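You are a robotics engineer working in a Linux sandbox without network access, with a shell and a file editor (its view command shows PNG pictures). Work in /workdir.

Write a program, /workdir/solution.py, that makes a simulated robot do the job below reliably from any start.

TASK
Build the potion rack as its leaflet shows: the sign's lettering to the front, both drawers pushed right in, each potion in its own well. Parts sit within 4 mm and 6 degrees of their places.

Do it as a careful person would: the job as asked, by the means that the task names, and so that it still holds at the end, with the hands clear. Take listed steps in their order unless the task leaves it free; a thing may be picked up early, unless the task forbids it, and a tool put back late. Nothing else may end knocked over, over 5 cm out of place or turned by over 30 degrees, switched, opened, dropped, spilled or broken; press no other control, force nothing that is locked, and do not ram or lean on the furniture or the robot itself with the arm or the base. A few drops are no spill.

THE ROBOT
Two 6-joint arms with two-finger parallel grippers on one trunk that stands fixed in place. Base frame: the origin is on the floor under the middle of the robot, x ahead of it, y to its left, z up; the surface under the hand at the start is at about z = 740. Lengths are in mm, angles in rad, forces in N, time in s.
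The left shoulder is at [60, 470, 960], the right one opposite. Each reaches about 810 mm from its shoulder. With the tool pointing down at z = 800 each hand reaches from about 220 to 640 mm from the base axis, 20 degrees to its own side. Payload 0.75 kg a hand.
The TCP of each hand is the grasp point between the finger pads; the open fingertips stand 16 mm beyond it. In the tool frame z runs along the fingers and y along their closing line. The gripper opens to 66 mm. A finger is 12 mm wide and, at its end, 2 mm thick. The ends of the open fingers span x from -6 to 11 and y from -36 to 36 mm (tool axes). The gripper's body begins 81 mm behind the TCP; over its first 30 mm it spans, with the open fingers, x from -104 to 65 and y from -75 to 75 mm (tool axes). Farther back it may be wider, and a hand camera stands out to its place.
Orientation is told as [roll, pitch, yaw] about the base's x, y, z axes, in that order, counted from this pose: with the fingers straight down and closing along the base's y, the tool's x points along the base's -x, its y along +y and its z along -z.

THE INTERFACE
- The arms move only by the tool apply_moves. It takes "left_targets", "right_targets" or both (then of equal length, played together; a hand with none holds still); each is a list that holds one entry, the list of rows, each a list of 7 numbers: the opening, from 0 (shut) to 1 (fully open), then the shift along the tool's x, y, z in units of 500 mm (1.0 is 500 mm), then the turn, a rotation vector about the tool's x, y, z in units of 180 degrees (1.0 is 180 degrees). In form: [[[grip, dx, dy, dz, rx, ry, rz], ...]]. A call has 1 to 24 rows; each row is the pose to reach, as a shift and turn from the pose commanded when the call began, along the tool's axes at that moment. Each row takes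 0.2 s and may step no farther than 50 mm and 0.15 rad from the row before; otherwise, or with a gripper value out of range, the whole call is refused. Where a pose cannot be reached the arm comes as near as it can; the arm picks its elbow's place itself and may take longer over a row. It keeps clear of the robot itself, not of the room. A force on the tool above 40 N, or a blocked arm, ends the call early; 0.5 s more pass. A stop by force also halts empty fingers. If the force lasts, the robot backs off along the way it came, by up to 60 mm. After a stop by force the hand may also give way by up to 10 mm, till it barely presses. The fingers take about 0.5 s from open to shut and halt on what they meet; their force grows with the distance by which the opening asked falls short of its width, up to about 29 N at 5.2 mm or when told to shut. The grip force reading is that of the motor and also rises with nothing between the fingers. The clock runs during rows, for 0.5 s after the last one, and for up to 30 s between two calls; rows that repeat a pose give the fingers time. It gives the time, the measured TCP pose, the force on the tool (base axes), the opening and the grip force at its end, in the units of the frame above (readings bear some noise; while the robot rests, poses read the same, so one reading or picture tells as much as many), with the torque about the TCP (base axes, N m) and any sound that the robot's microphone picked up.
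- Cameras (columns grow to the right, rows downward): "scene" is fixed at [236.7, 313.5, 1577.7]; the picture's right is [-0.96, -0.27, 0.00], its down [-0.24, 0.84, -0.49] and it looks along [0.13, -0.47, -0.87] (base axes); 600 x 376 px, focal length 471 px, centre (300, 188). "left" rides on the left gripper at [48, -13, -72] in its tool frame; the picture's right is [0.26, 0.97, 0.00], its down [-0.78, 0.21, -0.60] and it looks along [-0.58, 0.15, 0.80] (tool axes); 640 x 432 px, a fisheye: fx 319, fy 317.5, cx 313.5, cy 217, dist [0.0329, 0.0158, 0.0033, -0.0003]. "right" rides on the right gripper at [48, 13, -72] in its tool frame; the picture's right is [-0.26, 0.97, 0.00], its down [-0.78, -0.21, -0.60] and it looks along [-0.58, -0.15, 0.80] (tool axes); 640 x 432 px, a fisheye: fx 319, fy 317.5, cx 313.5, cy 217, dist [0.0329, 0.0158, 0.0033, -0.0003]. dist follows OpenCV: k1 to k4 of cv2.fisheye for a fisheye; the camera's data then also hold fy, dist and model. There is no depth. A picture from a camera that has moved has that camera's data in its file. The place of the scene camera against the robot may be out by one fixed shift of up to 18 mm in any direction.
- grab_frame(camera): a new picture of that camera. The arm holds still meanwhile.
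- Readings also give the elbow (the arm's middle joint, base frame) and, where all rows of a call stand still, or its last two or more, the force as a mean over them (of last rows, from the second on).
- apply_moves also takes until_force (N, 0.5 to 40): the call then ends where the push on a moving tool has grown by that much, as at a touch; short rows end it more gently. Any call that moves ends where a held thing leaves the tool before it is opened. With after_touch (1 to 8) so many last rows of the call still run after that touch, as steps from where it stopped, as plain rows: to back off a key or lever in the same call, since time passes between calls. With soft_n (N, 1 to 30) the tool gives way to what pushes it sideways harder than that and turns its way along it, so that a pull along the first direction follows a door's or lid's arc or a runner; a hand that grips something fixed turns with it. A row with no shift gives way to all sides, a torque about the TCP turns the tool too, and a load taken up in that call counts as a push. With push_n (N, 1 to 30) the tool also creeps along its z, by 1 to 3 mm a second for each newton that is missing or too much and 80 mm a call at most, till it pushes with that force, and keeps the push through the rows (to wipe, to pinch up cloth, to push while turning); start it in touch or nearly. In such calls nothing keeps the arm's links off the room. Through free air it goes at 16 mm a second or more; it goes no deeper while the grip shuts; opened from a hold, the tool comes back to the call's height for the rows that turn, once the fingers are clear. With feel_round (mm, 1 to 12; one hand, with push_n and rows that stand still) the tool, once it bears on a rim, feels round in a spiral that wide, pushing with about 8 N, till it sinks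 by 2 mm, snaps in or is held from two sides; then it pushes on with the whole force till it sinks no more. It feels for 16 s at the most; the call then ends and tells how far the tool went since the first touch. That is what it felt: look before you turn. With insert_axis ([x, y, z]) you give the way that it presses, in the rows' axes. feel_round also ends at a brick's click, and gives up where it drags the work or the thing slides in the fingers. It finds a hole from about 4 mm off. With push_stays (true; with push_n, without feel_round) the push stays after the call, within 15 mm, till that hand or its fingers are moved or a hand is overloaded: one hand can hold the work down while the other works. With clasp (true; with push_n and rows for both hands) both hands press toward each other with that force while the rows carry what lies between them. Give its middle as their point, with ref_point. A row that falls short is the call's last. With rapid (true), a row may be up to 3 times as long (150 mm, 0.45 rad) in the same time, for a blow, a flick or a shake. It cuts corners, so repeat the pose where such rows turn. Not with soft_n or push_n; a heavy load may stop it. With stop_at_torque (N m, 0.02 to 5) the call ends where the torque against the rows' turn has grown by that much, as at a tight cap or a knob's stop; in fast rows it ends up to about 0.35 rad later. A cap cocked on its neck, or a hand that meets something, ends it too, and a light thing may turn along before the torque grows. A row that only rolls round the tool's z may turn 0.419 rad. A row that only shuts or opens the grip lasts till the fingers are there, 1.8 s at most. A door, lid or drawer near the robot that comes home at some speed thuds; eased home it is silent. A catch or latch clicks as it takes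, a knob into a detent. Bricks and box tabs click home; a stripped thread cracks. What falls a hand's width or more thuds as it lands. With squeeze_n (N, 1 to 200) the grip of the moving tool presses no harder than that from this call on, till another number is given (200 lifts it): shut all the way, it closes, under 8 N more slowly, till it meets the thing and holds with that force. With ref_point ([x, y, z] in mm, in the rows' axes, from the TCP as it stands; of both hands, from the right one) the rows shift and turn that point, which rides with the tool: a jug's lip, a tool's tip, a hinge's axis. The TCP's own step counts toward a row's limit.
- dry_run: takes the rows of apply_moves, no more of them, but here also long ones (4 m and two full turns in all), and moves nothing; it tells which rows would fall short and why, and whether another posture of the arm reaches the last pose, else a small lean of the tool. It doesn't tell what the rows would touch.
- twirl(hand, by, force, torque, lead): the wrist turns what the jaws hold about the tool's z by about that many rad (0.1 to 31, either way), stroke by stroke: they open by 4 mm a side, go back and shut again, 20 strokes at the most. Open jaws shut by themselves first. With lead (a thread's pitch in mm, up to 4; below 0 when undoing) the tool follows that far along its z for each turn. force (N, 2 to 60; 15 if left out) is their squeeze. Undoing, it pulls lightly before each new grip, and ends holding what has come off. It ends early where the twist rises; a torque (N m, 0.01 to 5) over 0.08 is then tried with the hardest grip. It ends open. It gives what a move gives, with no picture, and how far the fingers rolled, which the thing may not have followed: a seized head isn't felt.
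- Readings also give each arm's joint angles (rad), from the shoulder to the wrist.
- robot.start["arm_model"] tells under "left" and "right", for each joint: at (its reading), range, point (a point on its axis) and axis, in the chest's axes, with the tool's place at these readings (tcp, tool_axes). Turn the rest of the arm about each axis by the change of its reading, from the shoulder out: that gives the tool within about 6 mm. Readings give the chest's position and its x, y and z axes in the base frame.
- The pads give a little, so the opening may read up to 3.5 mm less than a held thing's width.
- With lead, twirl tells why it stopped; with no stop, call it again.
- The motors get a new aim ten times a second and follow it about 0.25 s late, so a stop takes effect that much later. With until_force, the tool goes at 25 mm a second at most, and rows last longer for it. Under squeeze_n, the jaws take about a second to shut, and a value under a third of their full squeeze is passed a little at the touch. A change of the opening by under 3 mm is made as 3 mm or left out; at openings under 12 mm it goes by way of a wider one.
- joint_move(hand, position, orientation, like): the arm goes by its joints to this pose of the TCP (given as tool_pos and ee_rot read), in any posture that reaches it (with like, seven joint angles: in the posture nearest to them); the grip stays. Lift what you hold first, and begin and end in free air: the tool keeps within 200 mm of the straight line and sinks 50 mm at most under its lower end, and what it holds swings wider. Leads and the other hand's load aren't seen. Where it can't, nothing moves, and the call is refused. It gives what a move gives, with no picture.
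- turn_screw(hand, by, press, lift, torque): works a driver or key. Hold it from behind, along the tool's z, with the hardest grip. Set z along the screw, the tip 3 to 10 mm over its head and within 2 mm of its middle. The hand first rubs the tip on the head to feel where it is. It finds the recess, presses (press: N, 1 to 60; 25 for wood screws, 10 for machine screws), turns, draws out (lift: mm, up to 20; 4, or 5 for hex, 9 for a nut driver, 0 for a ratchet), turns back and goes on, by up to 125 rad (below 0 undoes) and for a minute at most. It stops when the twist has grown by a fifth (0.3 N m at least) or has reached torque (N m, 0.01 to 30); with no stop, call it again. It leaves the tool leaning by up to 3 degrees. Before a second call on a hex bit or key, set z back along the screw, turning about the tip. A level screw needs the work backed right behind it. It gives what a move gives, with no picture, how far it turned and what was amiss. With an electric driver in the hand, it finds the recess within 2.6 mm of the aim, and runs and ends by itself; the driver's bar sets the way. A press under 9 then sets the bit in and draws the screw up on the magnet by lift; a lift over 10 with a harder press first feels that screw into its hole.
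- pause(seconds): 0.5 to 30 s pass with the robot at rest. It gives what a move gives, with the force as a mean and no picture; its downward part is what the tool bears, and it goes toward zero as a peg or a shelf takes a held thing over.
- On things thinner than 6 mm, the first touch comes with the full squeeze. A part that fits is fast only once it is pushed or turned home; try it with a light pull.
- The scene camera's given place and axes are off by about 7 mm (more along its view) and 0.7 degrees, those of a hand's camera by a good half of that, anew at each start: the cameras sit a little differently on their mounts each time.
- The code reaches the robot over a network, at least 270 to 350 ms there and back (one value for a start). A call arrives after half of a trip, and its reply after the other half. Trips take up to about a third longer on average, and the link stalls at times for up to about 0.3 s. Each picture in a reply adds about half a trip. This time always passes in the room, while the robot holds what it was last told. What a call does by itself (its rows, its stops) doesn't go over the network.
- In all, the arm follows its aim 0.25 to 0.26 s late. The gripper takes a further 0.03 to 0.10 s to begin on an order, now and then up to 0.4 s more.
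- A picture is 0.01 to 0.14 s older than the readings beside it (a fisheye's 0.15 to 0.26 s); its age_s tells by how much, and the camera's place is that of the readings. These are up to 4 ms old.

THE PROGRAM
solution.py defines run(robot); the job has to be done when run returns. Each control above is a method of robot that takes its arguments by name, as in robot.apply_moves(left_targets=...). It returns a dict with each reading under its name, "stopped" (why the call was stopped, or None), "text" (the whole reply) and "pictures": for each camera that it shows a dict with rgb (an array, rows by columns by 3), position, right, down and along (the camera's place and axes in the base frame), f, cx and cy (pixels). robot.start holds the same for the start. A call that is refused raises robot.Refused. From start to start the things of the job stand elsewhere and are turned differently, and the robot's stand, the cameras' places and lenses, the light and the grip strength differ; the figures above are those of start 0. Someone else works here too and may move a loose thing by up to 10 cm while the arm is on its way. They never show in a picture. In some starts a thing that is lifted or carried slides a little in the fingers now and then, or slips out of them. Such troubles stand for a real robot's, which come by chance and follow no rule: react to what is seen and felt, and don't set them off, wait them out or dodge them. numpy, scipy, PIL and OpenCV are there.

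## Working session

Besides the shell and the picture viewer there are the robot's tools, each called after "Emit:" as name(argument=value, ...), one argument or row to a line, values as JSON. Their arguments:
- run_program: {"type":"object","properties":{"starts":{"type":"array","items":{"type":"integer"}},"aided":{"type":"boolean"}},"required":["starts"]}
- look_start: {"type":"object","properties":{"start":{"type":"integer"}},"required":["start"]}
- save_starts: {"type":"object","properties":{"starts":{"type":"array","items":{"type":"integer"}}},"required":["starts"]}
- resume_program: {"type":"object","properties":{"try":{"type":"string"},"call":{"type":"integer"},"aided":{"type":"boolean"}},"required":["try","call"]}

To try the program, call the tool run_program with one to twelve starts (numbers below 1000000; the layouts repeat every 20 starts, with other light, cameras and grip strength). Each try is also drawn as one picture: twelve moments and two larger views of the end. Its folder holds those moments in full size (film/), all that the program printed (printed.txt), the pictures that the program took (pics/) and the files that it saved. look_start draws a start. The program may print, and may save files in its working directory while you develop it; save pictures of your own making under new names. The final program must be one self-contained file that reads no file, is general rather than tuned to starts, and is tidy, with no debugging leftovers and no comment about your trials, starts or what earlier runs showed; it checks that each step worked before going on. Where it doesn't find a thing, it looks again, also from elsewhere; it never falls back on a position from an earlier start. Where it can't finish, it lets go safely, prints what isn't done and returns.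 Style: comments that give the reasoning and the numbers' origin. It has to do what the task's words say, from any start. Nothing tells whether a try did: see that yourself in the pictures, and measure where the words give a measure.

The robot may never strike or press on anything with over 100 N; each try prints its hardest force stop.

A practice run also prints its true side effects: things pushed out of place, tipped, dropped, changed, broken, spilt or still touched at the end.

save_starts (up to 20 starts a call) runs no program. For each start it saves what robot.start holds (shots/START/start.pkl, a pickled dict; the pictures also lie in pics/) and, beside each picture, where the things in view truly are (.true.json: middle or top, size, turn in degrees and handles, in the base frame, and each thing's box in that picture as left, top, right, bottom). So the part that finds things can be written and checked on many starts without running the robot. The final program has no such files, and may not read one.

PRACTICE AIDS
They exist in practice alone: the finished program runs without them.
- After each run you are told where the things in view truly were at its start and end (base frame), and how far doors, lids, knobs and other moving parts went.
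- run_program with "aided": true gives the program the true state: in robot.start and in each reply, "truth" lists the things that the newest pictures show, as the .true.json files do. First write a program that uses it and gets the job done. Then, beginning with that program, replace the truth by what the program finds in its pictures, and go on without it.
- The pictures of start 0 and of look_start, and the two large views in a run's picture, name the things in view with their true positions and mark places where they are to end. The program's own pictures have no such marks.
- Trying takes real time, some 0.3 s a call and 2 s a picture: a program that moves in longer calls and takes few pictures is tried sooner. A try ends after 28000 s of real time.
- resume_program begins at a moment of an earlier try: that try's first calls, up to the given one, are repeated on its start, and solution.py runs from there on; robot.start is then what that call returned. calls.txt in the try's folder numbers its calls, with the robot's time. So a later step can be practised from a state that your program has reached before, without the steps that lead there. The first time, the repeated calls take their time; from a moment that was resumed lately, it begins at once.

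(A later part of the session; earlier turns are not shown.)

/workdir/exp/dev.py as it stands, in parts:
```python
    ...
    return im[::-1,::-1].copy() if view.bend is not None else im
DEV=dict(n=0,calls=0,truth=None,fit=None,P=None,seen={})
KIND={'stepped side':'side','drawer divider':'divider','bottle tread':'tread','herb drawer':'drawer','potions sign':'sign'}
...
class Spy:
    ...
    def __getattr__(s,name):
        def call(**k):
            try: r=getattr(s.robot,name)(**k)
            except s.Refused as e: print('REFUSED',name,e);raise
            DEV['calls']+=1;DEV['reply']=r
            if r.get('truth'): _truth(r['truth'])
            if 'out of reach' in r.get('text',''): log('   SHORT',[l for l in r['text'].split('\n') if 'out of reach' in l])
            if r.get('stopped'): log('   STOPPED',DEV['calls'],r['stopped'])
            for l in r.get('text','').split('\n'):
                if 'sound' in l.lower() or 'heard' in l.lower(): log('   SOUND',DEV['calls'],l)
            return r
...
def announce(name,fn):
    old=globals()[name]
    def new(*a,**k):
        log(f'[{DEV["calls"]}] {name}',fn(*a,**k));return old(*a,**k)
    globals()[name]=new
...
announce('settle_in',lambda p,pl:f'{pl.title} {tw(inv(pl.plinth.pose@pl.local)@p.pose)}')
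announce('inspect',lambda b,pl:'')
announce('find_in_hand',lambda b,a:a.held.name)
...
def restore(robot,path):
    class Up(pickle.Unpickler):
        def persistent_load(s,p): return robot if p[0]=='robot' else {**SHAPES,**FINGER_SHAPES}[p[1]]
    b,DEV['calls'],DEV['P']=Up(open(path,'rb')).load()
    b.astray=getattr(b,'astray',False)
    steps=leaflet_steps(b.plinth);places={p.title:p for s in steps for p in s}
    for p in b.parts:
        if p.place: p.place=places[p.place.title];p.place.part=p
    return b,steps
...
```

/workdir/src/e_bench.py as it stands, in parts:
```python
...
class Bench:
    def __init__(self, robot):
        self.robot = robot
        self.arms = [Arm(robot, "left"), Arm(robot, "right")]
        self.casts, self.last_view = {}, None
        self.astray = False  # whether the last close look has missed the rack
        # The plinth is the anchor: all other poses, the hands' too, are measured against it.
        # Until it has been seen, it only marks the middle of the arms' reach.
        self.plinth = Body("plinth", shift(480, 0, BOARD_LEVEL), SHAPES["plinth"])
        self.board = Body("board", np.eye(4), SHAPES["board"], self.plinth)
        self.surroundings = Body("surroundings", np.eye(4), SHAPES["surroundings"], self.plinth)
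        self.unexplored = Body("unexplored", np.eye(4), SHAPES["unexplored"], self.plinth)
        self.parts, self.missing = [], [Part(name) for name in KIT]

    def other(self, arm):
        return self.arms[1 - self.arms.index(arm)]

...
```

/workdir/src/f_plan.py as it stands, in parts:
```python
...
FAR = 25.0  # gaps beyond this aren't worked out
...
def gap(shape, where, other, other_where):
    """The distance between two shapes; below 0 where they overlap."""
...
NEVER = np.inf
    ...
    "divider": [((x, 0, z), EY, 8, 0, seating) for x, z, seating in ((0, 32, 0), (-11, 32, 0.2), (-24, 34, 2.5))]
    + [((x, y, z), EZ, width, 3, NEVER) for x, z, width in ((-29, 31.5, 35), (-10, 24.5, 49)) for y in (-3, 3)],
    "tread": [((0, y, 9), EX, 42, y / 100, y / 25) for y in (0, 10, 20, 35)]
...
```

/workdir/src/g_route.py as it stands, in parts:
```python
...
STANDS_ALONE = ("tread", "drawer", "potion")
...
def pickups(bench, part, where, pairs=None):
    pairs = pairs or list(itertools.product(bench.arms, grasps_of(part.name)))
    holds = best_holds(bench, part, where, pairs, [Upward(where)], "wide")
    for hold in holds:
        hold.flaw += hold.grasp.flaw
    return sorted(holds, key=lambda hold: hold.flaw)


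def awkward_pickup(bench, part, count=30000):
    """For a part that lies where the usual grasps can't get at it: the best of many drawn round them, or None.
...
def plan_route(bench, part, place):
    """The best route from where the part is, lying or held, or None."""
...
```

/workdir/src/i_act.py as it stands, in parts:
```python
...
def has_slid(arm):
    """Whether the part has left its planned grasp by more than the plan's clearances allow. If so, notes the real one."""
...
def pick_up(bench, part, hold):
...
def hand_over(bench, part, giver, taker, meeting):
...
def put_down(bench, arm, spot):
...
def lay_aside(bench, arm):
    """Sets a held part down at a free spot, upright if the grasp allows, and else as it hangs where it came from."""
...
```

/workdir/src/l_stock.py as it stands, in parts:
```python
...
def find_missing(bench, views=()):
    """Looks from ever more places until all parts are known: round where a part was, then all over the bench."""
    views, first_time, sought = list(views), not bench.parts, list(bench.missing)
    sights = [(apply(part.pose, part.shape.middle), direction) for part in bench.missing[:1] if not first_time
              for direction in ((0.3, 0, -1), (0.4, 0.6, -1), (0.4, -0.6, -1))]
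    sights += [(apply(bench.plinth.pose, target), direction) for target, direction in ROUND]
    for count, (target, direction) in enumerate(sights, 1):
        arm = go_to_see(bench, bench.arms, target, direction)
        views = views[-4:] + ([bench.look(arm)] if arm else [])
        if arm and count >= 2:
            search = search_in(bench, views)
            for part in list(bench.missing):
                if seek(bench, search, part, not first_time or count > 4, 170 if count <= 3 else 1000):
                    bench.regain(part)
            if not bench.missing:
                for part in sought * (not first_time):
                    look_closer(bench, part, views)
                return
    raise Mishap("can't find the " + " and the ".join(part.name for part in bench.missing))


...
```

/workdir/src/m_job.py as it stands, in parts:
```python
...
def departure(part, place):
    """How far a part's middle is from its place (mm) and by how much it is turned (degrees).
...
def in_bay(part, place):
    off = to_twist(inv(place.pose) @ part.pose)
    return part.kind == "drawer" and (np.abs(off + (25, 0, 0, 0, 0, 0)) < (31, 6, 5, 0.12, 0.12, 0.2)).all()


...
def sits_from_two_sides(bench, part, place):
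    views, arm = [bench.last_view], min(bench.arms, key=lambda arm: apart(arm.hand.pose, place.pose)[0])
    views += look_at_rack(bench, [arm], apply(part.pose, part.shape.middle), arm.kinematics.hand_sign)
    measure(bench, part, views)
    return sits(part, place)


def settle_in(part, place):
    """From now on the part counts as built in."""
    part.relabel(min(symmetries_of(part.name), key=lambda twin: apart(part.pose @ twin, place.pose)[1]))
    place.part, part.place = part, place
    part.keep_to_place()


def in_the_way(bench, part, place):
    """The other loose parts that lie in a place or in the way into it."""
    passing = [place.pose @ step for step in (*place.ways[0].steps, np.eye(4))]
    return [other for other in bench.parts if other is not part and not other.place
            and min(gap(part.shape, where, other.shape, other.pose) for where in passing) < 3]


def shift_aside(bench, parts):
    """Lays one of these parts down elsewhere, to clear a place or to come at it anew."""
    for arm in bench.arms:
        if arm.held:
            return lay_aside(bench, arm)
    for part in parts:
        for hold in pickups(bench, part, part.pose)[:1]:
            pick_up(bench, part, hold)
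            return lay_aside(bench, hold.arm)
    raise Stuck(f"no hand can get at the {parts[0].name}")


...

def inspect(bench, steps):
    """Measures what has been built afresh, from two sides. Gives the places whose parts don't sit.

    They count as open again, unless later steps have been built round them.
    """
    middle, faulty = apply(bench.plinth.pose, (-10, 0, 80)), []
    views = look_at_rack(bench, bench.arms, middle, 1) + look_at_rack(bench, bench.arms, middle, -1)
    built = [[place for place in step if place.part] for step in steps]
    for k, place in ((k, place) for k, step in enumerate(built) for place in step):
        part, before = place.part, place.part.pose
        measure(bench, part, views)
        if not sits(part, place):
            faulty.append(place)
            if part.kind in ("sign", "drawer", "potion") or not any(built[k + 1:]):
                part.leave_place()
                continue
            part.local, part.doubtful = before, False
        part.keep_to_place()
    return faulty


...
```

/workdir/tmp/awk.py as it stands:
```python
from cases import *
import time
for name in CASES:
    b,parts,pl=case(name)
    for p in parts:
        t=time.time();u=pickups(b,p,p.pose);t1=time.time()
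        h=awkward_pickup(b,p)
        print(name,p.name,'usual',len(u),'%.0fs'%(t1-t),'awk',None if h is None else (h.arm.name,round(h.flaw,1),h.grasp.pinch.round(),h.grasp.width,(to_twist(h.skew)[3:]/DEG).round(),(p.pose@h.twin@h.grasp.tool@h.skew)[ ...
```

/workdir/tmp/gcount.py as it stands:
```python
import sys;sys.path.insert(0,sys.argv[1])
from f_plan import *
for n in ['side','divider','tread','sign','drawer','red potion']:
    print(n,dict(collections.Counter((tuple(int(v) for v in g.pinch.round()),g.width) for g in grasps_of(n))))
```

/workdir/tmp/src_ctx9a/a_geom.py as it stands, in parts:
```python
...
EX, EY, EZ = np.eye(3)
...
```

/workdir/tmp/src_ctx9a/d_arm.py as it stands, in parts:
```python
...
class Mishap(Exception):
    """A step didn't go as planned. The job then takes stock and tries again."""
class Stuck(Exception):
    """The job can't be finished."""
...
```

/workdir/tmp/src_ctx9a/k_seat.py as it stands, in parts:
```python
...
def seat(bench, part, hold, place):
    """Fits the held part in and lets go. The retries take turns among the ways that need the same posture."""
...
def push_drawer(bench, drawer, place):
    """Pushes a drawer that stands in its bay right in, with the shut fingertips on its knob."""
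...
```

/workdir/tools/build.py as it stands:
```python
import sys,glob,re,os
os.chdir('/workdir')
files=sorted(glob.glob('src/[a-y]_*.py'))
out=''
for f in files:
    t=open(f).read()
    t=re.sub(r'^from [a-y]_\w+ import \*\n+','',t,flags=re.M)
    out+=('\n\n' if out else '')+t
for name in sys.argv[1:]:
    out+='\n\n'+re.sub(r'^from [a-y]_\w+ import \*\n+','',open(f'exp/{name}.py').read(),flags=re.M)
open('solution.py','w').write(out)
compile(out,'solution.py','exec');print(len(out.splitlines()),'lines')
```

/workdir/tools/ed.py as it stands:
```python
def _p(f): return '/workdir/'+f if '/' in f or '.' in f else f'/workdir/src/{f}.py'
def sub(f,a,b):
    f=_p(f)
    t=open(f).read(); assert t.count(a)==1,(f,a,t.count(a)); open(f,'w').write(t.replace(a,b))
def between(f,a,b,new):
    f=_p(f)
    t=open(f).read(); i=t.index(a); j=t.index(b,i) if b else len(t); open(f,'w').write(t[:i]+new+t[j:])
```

```bash
cd /workdir && cat py; echo $PYTHONPATH; timeout 550 ./py tmp/awk.py
```

```text
#!/bin/bash
PYTHONPATH=$PYTHONPATH:/workdir/tools:/workdir OMP_NUM_THREADS=1 OPENBLAS_NUM_THREADS=1 exec python3 "$@"
div3 divider usual 0 0s awk ('left', np.float64(5.5), array([-34.,   0.,  43.]), 8, array([17.,  0., -1.]), array([-0.2, -0.7, -0.6])) 6s
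side6 side usual 3 1s awk ('left', np.float64(0.3), array([-55.,  -3.,  32.]), 36, array([1., 0., 5.]), array([ 0.,  0., -1.])) 1s
side6 side usual 0 0s awk ('left', np.float64(5.2), array([ 44.,   3., 110.]), 24, array([-18.,   0.,   6.]), array([-0. , -0.8, -0.6])) 5s
note: holds side
side9 side usual 150 1s awk ('left', np.float64(0.0), array([-11.,   0.,  81.]), 8, array([0., 0., 0.]), array([ 0.1,  0.1, -1. ])) 1s
side9 side usual 4 0s awk ('left', np.float64(0.4), array([-52.,  -3.,  32.]), 36, array([-4.,  0., -3.]), array([-0.1, -0. , -1. ])) 1s
sign15 sign usual 0 1s awk None 6s
sign18 sign usual 0 0s awk ('right', np.float64(3.5), array([ 4., 37., 19.]), 38, array([8., 0., 7.]), array([-0. ,  0.7, -0.7])) 4s
note: holds red potion
yel4 yellow potion usual 0 1s awk ('right', np.float64(7.3), array([-8.,  0., -1.]), 22, array([5., 0., 2.]), array([ 0.2,  0.3, -0.9])) 10s
```

```bash
cd /workdir && ./py - <<'E'
from ed import *
between('m_job','def shift_aside(bench, parts):','def inspect(bench, steps):','''def take_anyhow(bench, parts):
    """Picks up the first of these parts that a hand can get at, to be laid aside or passed on. Tells whether there was one."""
    for part in parts:
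        if hold := next(iter(pickups(bench, part, part.pose)), None) or awkward_pickup(bench, part):
            pick_up(bench, part, hold)
            has_slid(hold.arm)
            return True
    return False


def follow(bench, route, part, place):
    arm = route.first.arm
    if not arm.held:
        pick_up(bench, part, route.first)
        if has_slid(arm):
            return
    if route.seat:
        seat(bench, part, route.seat, place)
    elif route.taker:
        hand_over(bench, part, arm, route.taker, route.meeting)
    else:
        put_down(bench, arm, route.spot)


def advance(bench, places):
    """Takes the next step toward filling one of these open places."""
    holder = next((arm for arm in bench.arms if arm.held), None)
    loose = [holder.held] if holder else [part for part in bench.parts if not part.place]
    pairs = [(part, place) for place in places for part in loose if part.name == place.name]
    for part, place in pairs * (not holder):
        if max(np.divide(departure(part, place), (8, 12))) < 1 and sits_from_two_sides(bench, part, place):
            return settle_in(part, place)
        if part.doubtful:
            raise Mishap(f"the {part.name} doesn't look right")
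        if in_bay(part, place):
            return push_drawer(bench, part, place)
    # A part that has been taken before comes first: it may lie awkwardly, and what is built next could shut it in.
    for group in ([pair for pair in pairs if (pair[0].origin is None) == untouched] for untouched in (False, True)):
        blockers = {pair: in_the_way(bench, *pair) for pair in group}
        options = [(route, *pair) for pair in group if not blockers[pair] and (route := plan_route(bench, *pair))]
        if options:
            return follow(bench, *min(options, key=lambda option: option[0].flaw))
        if holder:
            return lay_aside(bench, holder)
        if take_anyhow(bench, dict.fromkeys(sum(blockers.values(), []) + [part for part, _ in group])):
            return
    neighbours = [other for other in loose if other.kind in STANDS_ALONE and other.name != places[0].name
                  and any(gap(part.shape, part.pose, other.shape, other.pose) < FAR for part, _ in pairs)]
    if not take_anyhow(bench, neighbours):
        raise Stuck(f"no hand can get at the {places[0].name}")


''')
sub('l_stock','''    raise Mishap("can't find the " + " and the ".join(part.name for part in bench.missing))''',
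'''    bench.vain_searches += 1
    raise (Mishap if bench.vain_searches < 3 else Stuck)("can't find the " + " and the ".join(part.name for part in bench.missing))''')
sub('e_bench','''        self.casts, self.last_view = {}, None
''','''        self.casts, self.last_view, self.vain_searches = {}, None, 0
''')
sub('f_plan','''    + [((x, y, z), EZ, width, 3, NEVER) for x, z, width in ((-29, 31.5, 35), (-10, 24.5, 49)) for y in (-3, 3)],''',
'''    + [((x, y, z), EZ, width, 3, NEVER) for x, z, width in ((-32, 31.5, 35), (-10, 24.5, 49)) for y in (-3, 3)],''')
E
sed -n '/^def build/,/^def withdraw/p' src/m_job.py | head -5; ./py tmp/gcount.py 2>&1 | tail -20
```

```text
def build(bench, steps):
    """Works through the leaflet's steps. After a mishap it takes stock and goes on from what it finds."""
    turns = collections.Counter()
    find_missing(bench, find_rack(bench))
    while True:
Traceback (most recent call last):
  File "/workdir/tmp/gcount.py", line 1, in <module>
    import sys;sys.path.insert(0,sys.argv[1])
                                 ~~~~~~~~^^^
IndexError: list index out of range
```

```bash
cd /workdir && ./py - <<'E'
from ed import *
sub('exp/dev.py',"""            DEV['calls']+=1;DEV['reply']=r
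""","""            DEV['calls']+=1;DEV['reply']=r
            if DEV['calls']>CAP or time.time()-DEV['t0']>2000: raise RuntimeError('CAP')
""")
sub('exp/dev.py',"DEV=dict(n=0,","CAP=1500\nDEV=dict(t0=time.time(),n=0,")
sub('exp/dev.py',"b.astray=getattr(b,'astray',False)","b.astray=getattr(b,'astray',False);b.vain_searches=0")
sub('exp/dev.py',"announce('inspect',","announce('awkward_pickup',lambda b,p:p.name)\nannounce('lay_aside',lambda b,a:a.held.name)\nannounce('inspect',")
E
./py tools/build.py dev && ./py tools/names.py 2>&1 | grep -v "unused local" | tail; (timeout 500 ./py tmp/sim.py 6 19 2>&1 | tail -40)
```

```text
2745 lines
undefined HOOK in run 2725
unused globals ['P', 'os', 'potion_solids', 'sys']
unused attrs ['CLASSES', '__getattr__', 'persistent_id', 'persistent_load', 'reducer_override']
long lines [(363, 129), (466, 126), (906, 126), (977, 129), (1124, 130), (1200, 136), (1225, 138), (1494, 134), (1523, 133), (1554, 127), (1565, 142), (1649, 135), (1654, 130), (1664, 126), (1731, 126), (1883, 133), (1911, 127), (1977, 127), (2101, 127), (2190, 131), (2214, 127), (2262, 126), (2264, 130), (2331, 131), (2351, 134), (2361, 130), (2474, 127), (2552, 126), (2651, 150), (2659, 145), (2661, 176), (2685, 147), (2690, 167), (2705, 158)]
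--- start 6 [528.  20.] 12
left side      51s PICK L 0.7 p[-22 0 38] z[0 -9 -5] c[0 5 -9] s502 84/84 !!MISHAP the left hand's camera can't see the side PICK L 0.6 p[-4 0 40] z[ 0 -10 -3] c[0 3 -10] s510 68/66 !!MISHAP the left hand's camera can't see the side PICK L 1.2 p[-22 0 38] z[ 0 -10 -3] c[0 3 -10] s511 66/57 !!MISHAP the left hand's camera can't see the side PICK L 1.0 p[0 0 56] z[ 0 -10 -3] c[0 3 -10] s507 73/52 !!MISHAP the left hand's camera can't see the side PICK L 1.4 p[2 0 78] z[ 0 -10 -3] c[0 3 -10] s503 74/76 !!MISHAP the left hand's camera can't see the side PICK L 2.2 p[-22 0 38] z[0 -9 -5] c[0 5 -9] s502 84/84 !!MISHAP the left hand's camera can't see the side PICK L 0.9 p[-42 0 36] z[0 -7 -7] c[0 -7 7] s499 56/40 !!MISHAP the left hand's camera can't see the side PICK L 1.1 p[-42 0 36] z[0 -9 -5] c[0 5 -9] s502 77/81 !!MISHAP the left hand's camera can't see the side !!FORCED
right side     36s PICK L 1.0 p[44 0 105] z[ 0 0 -10] c[0 10 -0] s569 78/212 !!MISHAP the left hand's camera can't see the side PICK L 2.1 p[44 0 135] z[5 0 -9] c[-9 0 -5] s481 137/143 !!MISHAP the left hand's camera can't see the side PICK L 2.3 p[44 0 135] z[5 0 -9] c[9 0 5] s474 119/301 !!MISHAP the left hand's camera can't see the side PICK L 2.5 p[44 0 135] z[10 0 -3] c[3 0 10] s386 91/96 !!MISHAP the left hand's camera can't see the side PICK L 2.7 p[44 0 135] z[10 0 -3] c[-3 0 -10] s387 122/52 !!MISHAP the left hand's camera can't see the side PICK L 2.7 p[44 0 135] z[10 0 0] c[0 0 10] s389 78/75 !!MISHAP the left hand's camera can't see the side PICK L 2.3 p[44 0 112] z[5 0 -9] c[-9 0 -5] s476 161/131 !!MISHAP the left hand's camera can't see the side PICK L 2.8 p[44 0 135] z[10 0 0] c[ 0 0 -10] s387 111/52 !!MISHAP the left hand's camera can't see the side !!FORCED
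divider         6s PICK L 0.9 p[-24 0 34] z[5 0 -9] c[-9 0 -5] s503 48/148 !!MISHAP the left hand's camera can't see the divider PICK L 0.9 p[-24 0 34] z[5 0 -9] c[9 0 5] s497 39/136 !!MISHAP the left hand's camera can't see the divider PICK L 3.4 p[-11 0 32] z[5 0 -9] c[9 0 5] s507 43/125 !!MISHAP the left hand's camera can't see the divider PICK L 3.6 p[-11 0 32] z[7 0 -7] c[-7 0 -7] s479 51/107 !!MISHAP the left hand's camera can't see the divider PICK L 2.1 p[-24 0 34] z[7 0 -7] c[-7 0 -7] s469 51/133 !!MISHAP the left hand's camera can't see the divider PICK L 2.9 p[-24 0 34] z[7 0 -7] c[7 0 7] s465 39/192 !!MISHAP the left hand's camera can't see the divider PICK L 5.5 p[-11 0 32] z[7 0 -7] c[7 0 7] s475 53/153 !!MISHAP the left hand's camera can't see the divider PICK L 2.4 p[-24 0 34] z[5 0 -9] c[-9 0 -5] s503 48/148 !!MISHAP the left hand's camera can't see the divider !!FORCED
lower tread    31s PICK L 1.8 p[-15 28 13] z[0 3 -10] c[-1 10 3] s496 34/117 !!MISHAP the left hand's camera can't see the tread PICK L 1.9 p[-15 28 13] z[ 0 -3 -10] c[0 10 -3] s429 92/230 !!MISHAP the left hand's camera can't see the tread PICK L 2.0 p[-15 28 13] z[0 3 -9] c[0 -9 -3] s539 105/39 !!MISHAP the left hand's camera can't see the tread PICK L 1.9 p[-15 28 13] z[0 3 -9] c[-1 9 3] s510 36/109 !!MISHAP the left hand's camera can't see the tread PICK L 2.0 p[-15 28 13] z[0 3 -10] c[ 1 -10 -3] s490 92/35 !!MISHAP the left hand's camera can't see the tread PICK L 2.0 p[-15 28 13] z[0 3 -9] c[1 -9 -3] s503 95/35 !!MISHAP the left hand's camera can't see the tread PICK L 2.0 p[-15 28 13] z[ 0 -3 -10] c[ 0 -10 3] s426 34/38 !!MISHAP the left hand's camera can't see the tread PICK L 2.0 p[-15 28 13] z[0 -3 -9] c[0 -9 3] s420 36/32 !!MISHAP the left hand's camera can't see the tread !!FORCED
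upper tread    24s PICK L 3.9 p[-15 28 13] z[0 3 -9] c[-1 9 3] s510 36/114 !!MISHAP the left hand's camera can't see the tread PICK L 3.5 p[-15 28 13] z[0 3 -9] c[1 -9 -3] s503 95/35 !!MISHAP the left hand's camera can't see the tread PICK L 3.6 p[-15 28 13] z[0 3 -10] c[-1 10 3] s496 34/128 !!MISHAP the left hand's camera can't see the tread PICK L 5.4 p[-15 28 13] z[0 3 -9] c[-1 9 3] s510 36/114 !!MISHAP the left hand's camera can't see the tread PICK L 5.0 p[-15 28 13] z[0 3 -9] c[1 -9 -3] s503 95/35 !!MISHAP the left hand's camera can't see the tread PICK L 5.1 p[-15 28 13] z[0 3 -10] c[-1 10 3] s496 34/128 !!MISHAP the left hand's camera can't see the tread PICK L 6.9 p[-15 28 13] z[0 3 -9] c[-1 9 3] s510 36/114 !!MISHAP the left hand's camera can't see the tread PICK L 6.5 p[-15 28 13] z[0 3 -9] c[1 -9 -3] s503 95/35 !!MISHAP the left hand's camera can't see the tread !!FORCED
sign            5s PICK R 2.4 p[ 0 -48 25] z[ 0 3 -10] c[0 10 3] s584 29/25 !!MISHAP the right hand's camera can't see the sign PICK R 2.7 p[ 0 -48 25] z[ 0 3 -10] c[ 0 -10 -3] s586 30/62 !!MISHAP the right hand's camera can't see the sign PICK R 3.7 p[ 0 -72 22] z[ 0 3 -10] c[ 0 -10 -3] s580 27/78 !!MISHAP the right hand's camera can't see the sign PICK R 3.9 p[ 0 -48 25] z[ 0 3 -10] c[0 10 3] s584 29/25 !!MISHAP the right hand's camera can't see the sign PICK R 4.2 p[ 0 -48 25] z[ 0 3 -10] c[ 0 -10 -3] s586 30/62 !!MISHAP the right hand's camera can't see the sign PICK R 5.2 p[ 0 -72 22] z[ 0 3 -10] c[ 0 -10 -3] s580 27/78 !!MISHAP the right hand's camera can't see the sign PICK R 5.4 p[ 0 -48 25] z[ 0 3 -10] c[0 10 3] s584 29/25 !!MISHAP the right hand's camera can't see the sign PICK R 5.7 p[ 0 -48 25] z[ 0 3 -10] c[ 0 -10 -3] s586 30/62 !!MISHAP the right hand's camera can't see the sign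 !!FORCED
left drawer    16s PICK R 0.6 p[-19 0 21] z[ 3 0 -10] c[10 2 3] s492 116/171 !!MISHAP the right hand's camera can't see the drawer PICK R 0.5 p[-19 0 21] z[ 3 -1 -10] c[-9 2 -3] s462 165/78 !!MISHAP the right hand's camera can't see the drawer PICK R 0.7 p[-19 0 21] z[ 3 0 -10] c[-10 -2 -3] s499 165/132 !!MISHAP the right hand's camera can't see the drawer PICK R 0.6 p[-28 15 27] z[0 3 -10] c[-2 10 3] s519 101/44 !!MISHAP the right hand's camera can't see the drawer PICK R 0.5 p[-28 15 27] z[ 1 2 -10] c[-2 -9 -3] s469 166/229 !!MISHAP the right hand's camera can't see the drawer PICK R 0.6 p[-28 15 27] z[0 3 -10] c[ 2 -10 -3] s522 166/278 !!MISHAP the right hand's camera can't see the drawer PICK R 0.6 p[-28 15 27] z[ 1 2 -10] c[2 9 3] s464 101/50 !!MISHAP the right hand's camera can't see the drawer PICK R 1.2 p[-19 0 21] z[ 3 -1 -10] c[9 -2 3] s456 116/103 !!MISHAP the right hand's camera can't see the drawer !!FORCED
right drawer    7s PICK R 1.5 p[-19 0 21] z[5 -1 -9] c[-8 2 -5] s428 148/74 !!MISHAP the right hand's camera can't see the drawer PICK R 1.2 p[-28 15 27] z[1 5 -9] c[-2 -8 -5] s438 159/360 !!MISHAP the right hand's camera can't see the drawer PICK R 1.2 p[-28 15 27] z[1 5 -9] c[2 8 5] s434 118/51 !!MISHAP the right hand's camera can't see the drawer PICK R 3.0 p[-19 0 21] z[5 -1 -9] c[8 -2 5] s424 138/108 !!MISHAP the right hand's camera can't see the drawer PICK R 1.8 p[-19 0 21] z[ 3 -1 -10] c[-9 2 -3] s462 165/78 !!MISHAP the right hand's camera can't see the drawer PICK R 2.0 p[-19 0 21] z[ 3 -1 -10] c[9 -2 3] s456 116/103 !!MISHAP the right hand's camera can't see the drawer PICK R 2.0 p[-28 15 27] z[ 1 2 -10] c[-2 -9 -3] s469 166/235 !!MISHAP the right hand's camera can't see the drawer PICK R 2.1 p[-28 15 27] z[ 1 2 -10] c[2 9 3] s464 101/50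 !!MISHAP the right hand's camera can't see the drawer !!FORCED
blue potion    35s PICK R 1.0 p[0 0 21] z[8 2 -5] c[-5 -1 -9] s314 80/359 !!MISHAP the right hand's camera can't see the green potion PICK R 1.0 p[0 0 21] z[8 2 -5] c[-5 -1 -9] s314 80/359 !!MISHAP the right hand's camera can't see the green potion PICK R 0.4 p[0 0 21] z[-2 8 -5] c[1 -5 -9] s417 82/162 !!MISHAP the right hand's camera can't see the blue potion PICK R 0.4 p[0 0 21] z[-2 8 -5] c[1 -5 -9] s417 82/162 !!MISHAP the right hand's camera can't see the blue potion PICK R 1.4 p[0 0 44] z[0 10 -3] c[ 0 -3 -10] s377 84/274 !!MISHAP the right hand's camera can't see the blue potion PICK R 1.4 p[0 0 44] z[0 10 -3] c[ 0 -3 -10] s377 84/274 !!MISHAP the right hand's camera can't see the blue potion PICK R 1.8 p[0 0 21] z[7 -2 -7] c[-7 2 -7] s394 83/222 !!MISHAP the right hand's camera can't see the green potion PICK R 1.8 p[0 0 21] z[7 -2 -7] c[-7 2 -7] s394 83/222 !!MISHAP the right hand's camera can't see the green potion !!FORCED
green potion   53s PICK R 1.2 p[0 0 44] z[1 -5 -9] c[2 -8 5] s513 77/59 !!MISHAP the right hand's camera can't see the green potion PICK R 1.2 p[0 0 44] z[1 -5 -9] c[2 -8 5] s513 77/59 !!MISHAP the right hand's camera can't see the green potion PICK R 2.6 p[0 0 21] z[-4 6 -7] c[-4 6 7] s453 78/58 !!MISHAP the right hand's camera can't see the green potion PICK R 2.6 p[0 0 21] z[-4 6 -7] c[-4 6 7] s453 78/58 !!MISHAP the right hand's camera can't see the green potion PICK R 1.2 p[0 0 44] z[-1 5 -9] c[2 -8 -5] s421 83/161 !!MISHAP the right hand's camera can't see the green potion PICK R 1.2 p[0 0 44] z[-1 5 -9] c[2 -8 -5] s421 83/161 !!MISHAP the right hand's camera can't see the green potion PICK R 1.2 p[0 0 21] z[-2 4 -9] c[-4 8 5] s447 70/63 !!MISHAP the right hand's camera can't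 see the green potion PICK R 1.2 p[0 0 21] z[-3 4 -9] c[-4 7 5] s447 70/63 !!MISHAP the right hand's camera can't see the green potion !!FORCED
red potion     33s PICK R 0.3 p[0 0 21] z[8 -4 -5] c[-4 2 -9] s483 76/266 !!MISHAP the right hand's camera can't see the yellow potion PICK R 0.3 p[0 0 21] z[8 -4 -5] c[-4 2 -9] s483 76/266 !!MISHAP the right hand's camera can't see the yellow potion PICK R 0.1 p[0 0 21] z[5 -5 -7] c[5 -5 7] s517 74/241 !!MISHAP the right hand's camera can't see the yellow potion PICK R 0.1 p[0 0 21] z[5 -5 -7] c[5 -5 7] s517 74/241 !!MISHAP the right hand's camera can't see the yellow potion PICK R 0.1 p[0 0 21] z[3 -4 -9] c[5 -7 5] s533 77/219 !!MISHAP the right hand's camera can't see the yellow potion PICK R 0.1 p[0 0 21] z[3 -4 -9] c[5 -7 5] s533 77/219 !!MISHAP the right hand's camera can't see the yellow potion PICK R 0.1 p[0 0 21] z[-2 7 -7] c[-2 7 7] s421 75/31 !!MISHAP the right hand's camera can't see the red potion PICK R 0.1 p[0 0 21] z[-2 7 -7] c[-2 7 7] s421 75/31 !!MISHAP the right hand's camera can't see the red potion !!FORCED
yellow potion  20s PICK R 0.2 p[0 0 21] z[-5 5 -7] c[5 -5 -7] s528 92/117 !!MISHAP the right hand's camera can't see the yellow potion PICK R 0.2 p[0 0 21] z[-5 5 -7] c[5 -5 -7] s528 92/117 !!MISHAP the right hand's camera can't see the yellow potion PICK L 0.9 p[0 0 21] z[8 -4 -5] c[-4 2 -9] s544 74/361 !!MISHAP the left hand's camera can't see the yellow potion PICK L 0.9 p[0 0 21] z[8 -4 -5] c[-4 2 -9] s544 74/361 !!MISHAP the left hand's camera can't see the yellow potion PICK R 1.1 p[0 0 44] z[3 -4 -9] c[5 -7 5] s533 79/274 !!MISHAP the right hand's camera can't see the yellow potion PICK R 1.1 p[0 0 44] z[3 -4 -9] c[5 -7 5] s533 79/274 !!MISHAP the right hand's camera can't see the yellow potion PICK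 R 1.1 p[0 0 44] z[5 -1 -9] c[-8 2 -5] s453 77/294 !!MISHAP the right hand's camera can't see the yellow potion PICK R 1.1 p[0 0 44] z[5 -1 -9] c[-8 2 -5] s453 77/294 !!MISHAP the right hand's camera can't see the yellow potion !!FORCED
--- start 19 [478. -80.] 12
left side      52s PICK L 0.7 p[-22 0 38] z[0 -9 -5] c[0 5 -9] s464 84/111 !!MISHAP the left hand's camera can't see the side PICK L 1.1 p[0 0 56] z[ 0 -10 -3] c[0 3 -10] s470 75/54 !!MISHAP the left hand's camera can't see the side PICK L 1.4 p[2 0 78] z[ 0 -10 -3] c[0 3 -10] s466 76/71 !!MISHAP the left hand's camera can't see the side PICK L 1.0 p[-42 0 36] z[0 -7 -7] c[0 -7 7] s463 56/49 !!MISHAP the left hand's camera can't see the side PICK L 2.2 p[-22 0 38] z[0 -9 -5] c[0 5 -9] s464 84/111 !!MISHAP the left hand's camera can't see the side PICK L 1.1 p[-42 0 36] z[0 -9 -5] c[0 5 -9] s460 76/115 !!MISHAP the left hand's camera can't see the side PICK L 0.2 p[22 0 76] z[0 -7 -7] c[0 7 -7] s524 60/79 !!MISHAP the left hand's camera can't see the side PICK L 0.2 p[22 0 76] z[0 -9 -5] c[0 -5 9] s516 51/143 !!MISHAP the left hand's camera can't see the side !!FORCED
right side     35s PICK L 2.2 p[44 0 135] z[5 0 -9] c[9 0 5] s498 119/305 !!MISHAP the left hand's camera can't see the side PICK L 2.1 p[44 0 135] z[5 0 -9] c[-9 0 -5] s504 138/150 !!MISHAP the left hand's camera can't see the side PICK L 2.3 p[44 0 135] z[9 0 -5] c[5 0 9] s439 93/162 !!MISHAP the left hand's camera can't see the side PICK L 2.3 p[44 0 135] z[7 0 -7] c[7 0 7] s464 148/248 !!MISHAP the left hand's camera can't see the side PICK L 2.1 p[44 0 112] z[5 0 -9] c[-9 0 -5] s500 161/131 !!MISHAP the left hand's camera can't see the side PICK L 2.3 p[44 0 135] z[7 0 -7] c[-7 0 -7] s469 140/99 !!MISHAP the left hand's camera can't see the side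 PICK L 2.2 p[44 0 112] z[5 0 -9] c[9 0 5] s494 123/299 !!MISHAP the left hand's camera can't see the side PICK L 2.4 p[44 0 135] z[10 0 -3] c[3 0 10] s427 91/99 !!MISHAP the left hand's camera can't see the side !!FORCED
divider         9s PICK L 0.2 p[-24 0 34] z[5 0 -9] c[9 0 5] s530 39/144 !!MISHAP the left hand's camera can't see the divider PICK L 0.4 p[-24 0 34] z[7 0 -7] c[7 0 7] s504 40/200 !!MISHAP the left hand's camera can't see the divider PICK L 0.4 p[-24 0 34] z[7 0 -7] c[-7 0 -7] s507 51/138 !!MISHAP the left hand's camera can't see the divider PICK L 0.3 p[-24 0 34] z[5 0 -9] c[-9 0 -5] s535 48/151 !!MISHAP the left hand's camera can't see the divider PICK L 1.7 p[-24 0 34] z[5 0 -9] c[9 0 5] s530 39/144 !!MISHAP the left hand's camera can't see the divider PICK L 1.9 p[-24 0 34] z[7 0 -7] c[7 0 7] s504 40/200 !!MISHAP the left hand's camera can't see the divider PICK L 2.2 p[-24 0 34] z[9 0 -5] c[-5 0 -9] s491 39/111 !!MISHAP the left hand's camera can't see the divider PICK L 1.9 p[-24 0 34] z[7 0 -7] c[-7 0 -7] s507 51/138 !!MISHAP the left hand's camera can't see the divider !!FORCED
lower tread    47s PICK R 1.1 p[0 20 9] z[ 0 0 -10] c[-2 -10 -0] s398 96/203 !!MISHAP the right hand's camera can't see the tread PICK R 1.2 p[0 20 9] z[0 -1 -10] c[-2 -10 1] s422 98/182 !!MISHAP the right hand's camera can't see the tread PICK R 0.8 p[0 0 9] z[0 0 -10] c[-2 -10 0] s415 72/232 !!MISHAP the right hand's camera can't see the tread PICK R 0.8 p[0 0 9] z[ 0 0 -10] c[-2 -10 -0] s415 72/232 !!MISHAP the right hand's camera can't see the tread PICK R 1.4 p[0 20 9] z[0 -1 -10] c[2 10 -1] s414 77/39 !!MISHAP the right hand's camera can't see the tread PICK R 1.2 p[0 0 9] z[0 -1 -10] c[2 10 -1] s432 86/78 !!MISHAP the right hand's camera can't see the tread PICK R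 1.2 p[0 0 9] z[0 -1 -10] c[2 10 -1] s432 86/78 !!MISHAP the right hand's camera can't see the tread PICK R 0.9 p[0 10 9] z[ 0 0 -10] c[-2 -10 -0] s406 79/206 !!MISHAP the right hand's camera can't see the tread !!FORCED
upper tread    21s PICK R 1.0 p[0 0 9] z[0 -1 -10] c[-2 -10 1] s440 71/183 !!MISHAP the right hand's camera can't see the tread PICK R 1.0 p[0 0 9] z[0 -1 -10] c[-2 -10 1] s440 71/183 !!MISHAP the right hand's camera can't see the tread PICK R 1.8 p[0 0 9] z[0 -3 -10] c[2 9 -3] s456 87/83 !!MISHAP the right hand's camera can't see the tread PICK R 1.8 p[0 0 9] z[0 -3 -10] c[2 9 -3] s456 87/83 !!MISHAP the right hand's camera can't see the tread PICK R 1.3 p[0 10 9] z[0 -1 -10] c[2 10 -1] s441 91/89 !!MISHAP the right hand's camera can't see the tread PICK R 1.7 p[0 10 9] z[0 -3 -10] c[-2 -9 3] s455 81/115 !!MISHAP the right hand's camera can't see the tread PICK R 1.1 p[0 10 9] z[0 -1 -10] c[-2 -10 1] s431 77/144 !!MISHAP the right hand's camera can't see the tread PICK R 1.9 p[0 10 9] z[0 -3 -10] c[2 9 -3] s447 85/67 !!MISHAP the right hand's camera can't see the tread !!FORCED
sign            7s PICK R 0.3 p[0 0 27] z[0 5 -9] c[0 -9 -5] s515 23/73 !!MISHAP the right hand's camera can't see the sign PICK R 1.2 p[0 24 26] z[0 7 -7] c[0 -7 -7] s514 110/161 !!MISHAP the right hand's camera can't see the sign PICK R 0.9 p[0 24 26] z[0 5 -9] c[0 -9 -5] s519 23/90 !!MISHAP the right hand's camera can't see the sign PICK R 0.6 p[ 0 -24 26] z[ 0 3 -10] c[0 10 3] s518 39/29 !!MISHAP the right hand's camera can't see the sign PICK R 1.8 p[0 0 27] z[0 5 -9] c[0 -9 -5] s515 23/73 !!MISHAP the right hand's camera can't see the sign PICK R 2.7 p[0 24 26] z[0 7 -7] c[0 -7 -7] s514 110/161 !!MISHAP the right hand's camera can't see the sign PICK R 1.0 p[ 0 -48 25] z[ 0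 3 -10] c[ 0 -10 -3] s516 28/63 !!MISHAP the right hand's camera can't see the sign PICK R 1.0 p[ 0 -48 25] z[ 0 3 -10] c[0 10 3] s515 30/40 !!MISHAP the right hand's camera can't see the sign !!FORCED
```

```bash
cd /workdir && grep -n "look" tmp/sim.py | head
```

```text
36:def _look(self,arm,part=None,picture=None):
41:Bench.look=_look
45:        self.arm.play([self.arm.error.joints_for(self.tool(d))]);self.bench.look(self.arm,self.part)
```

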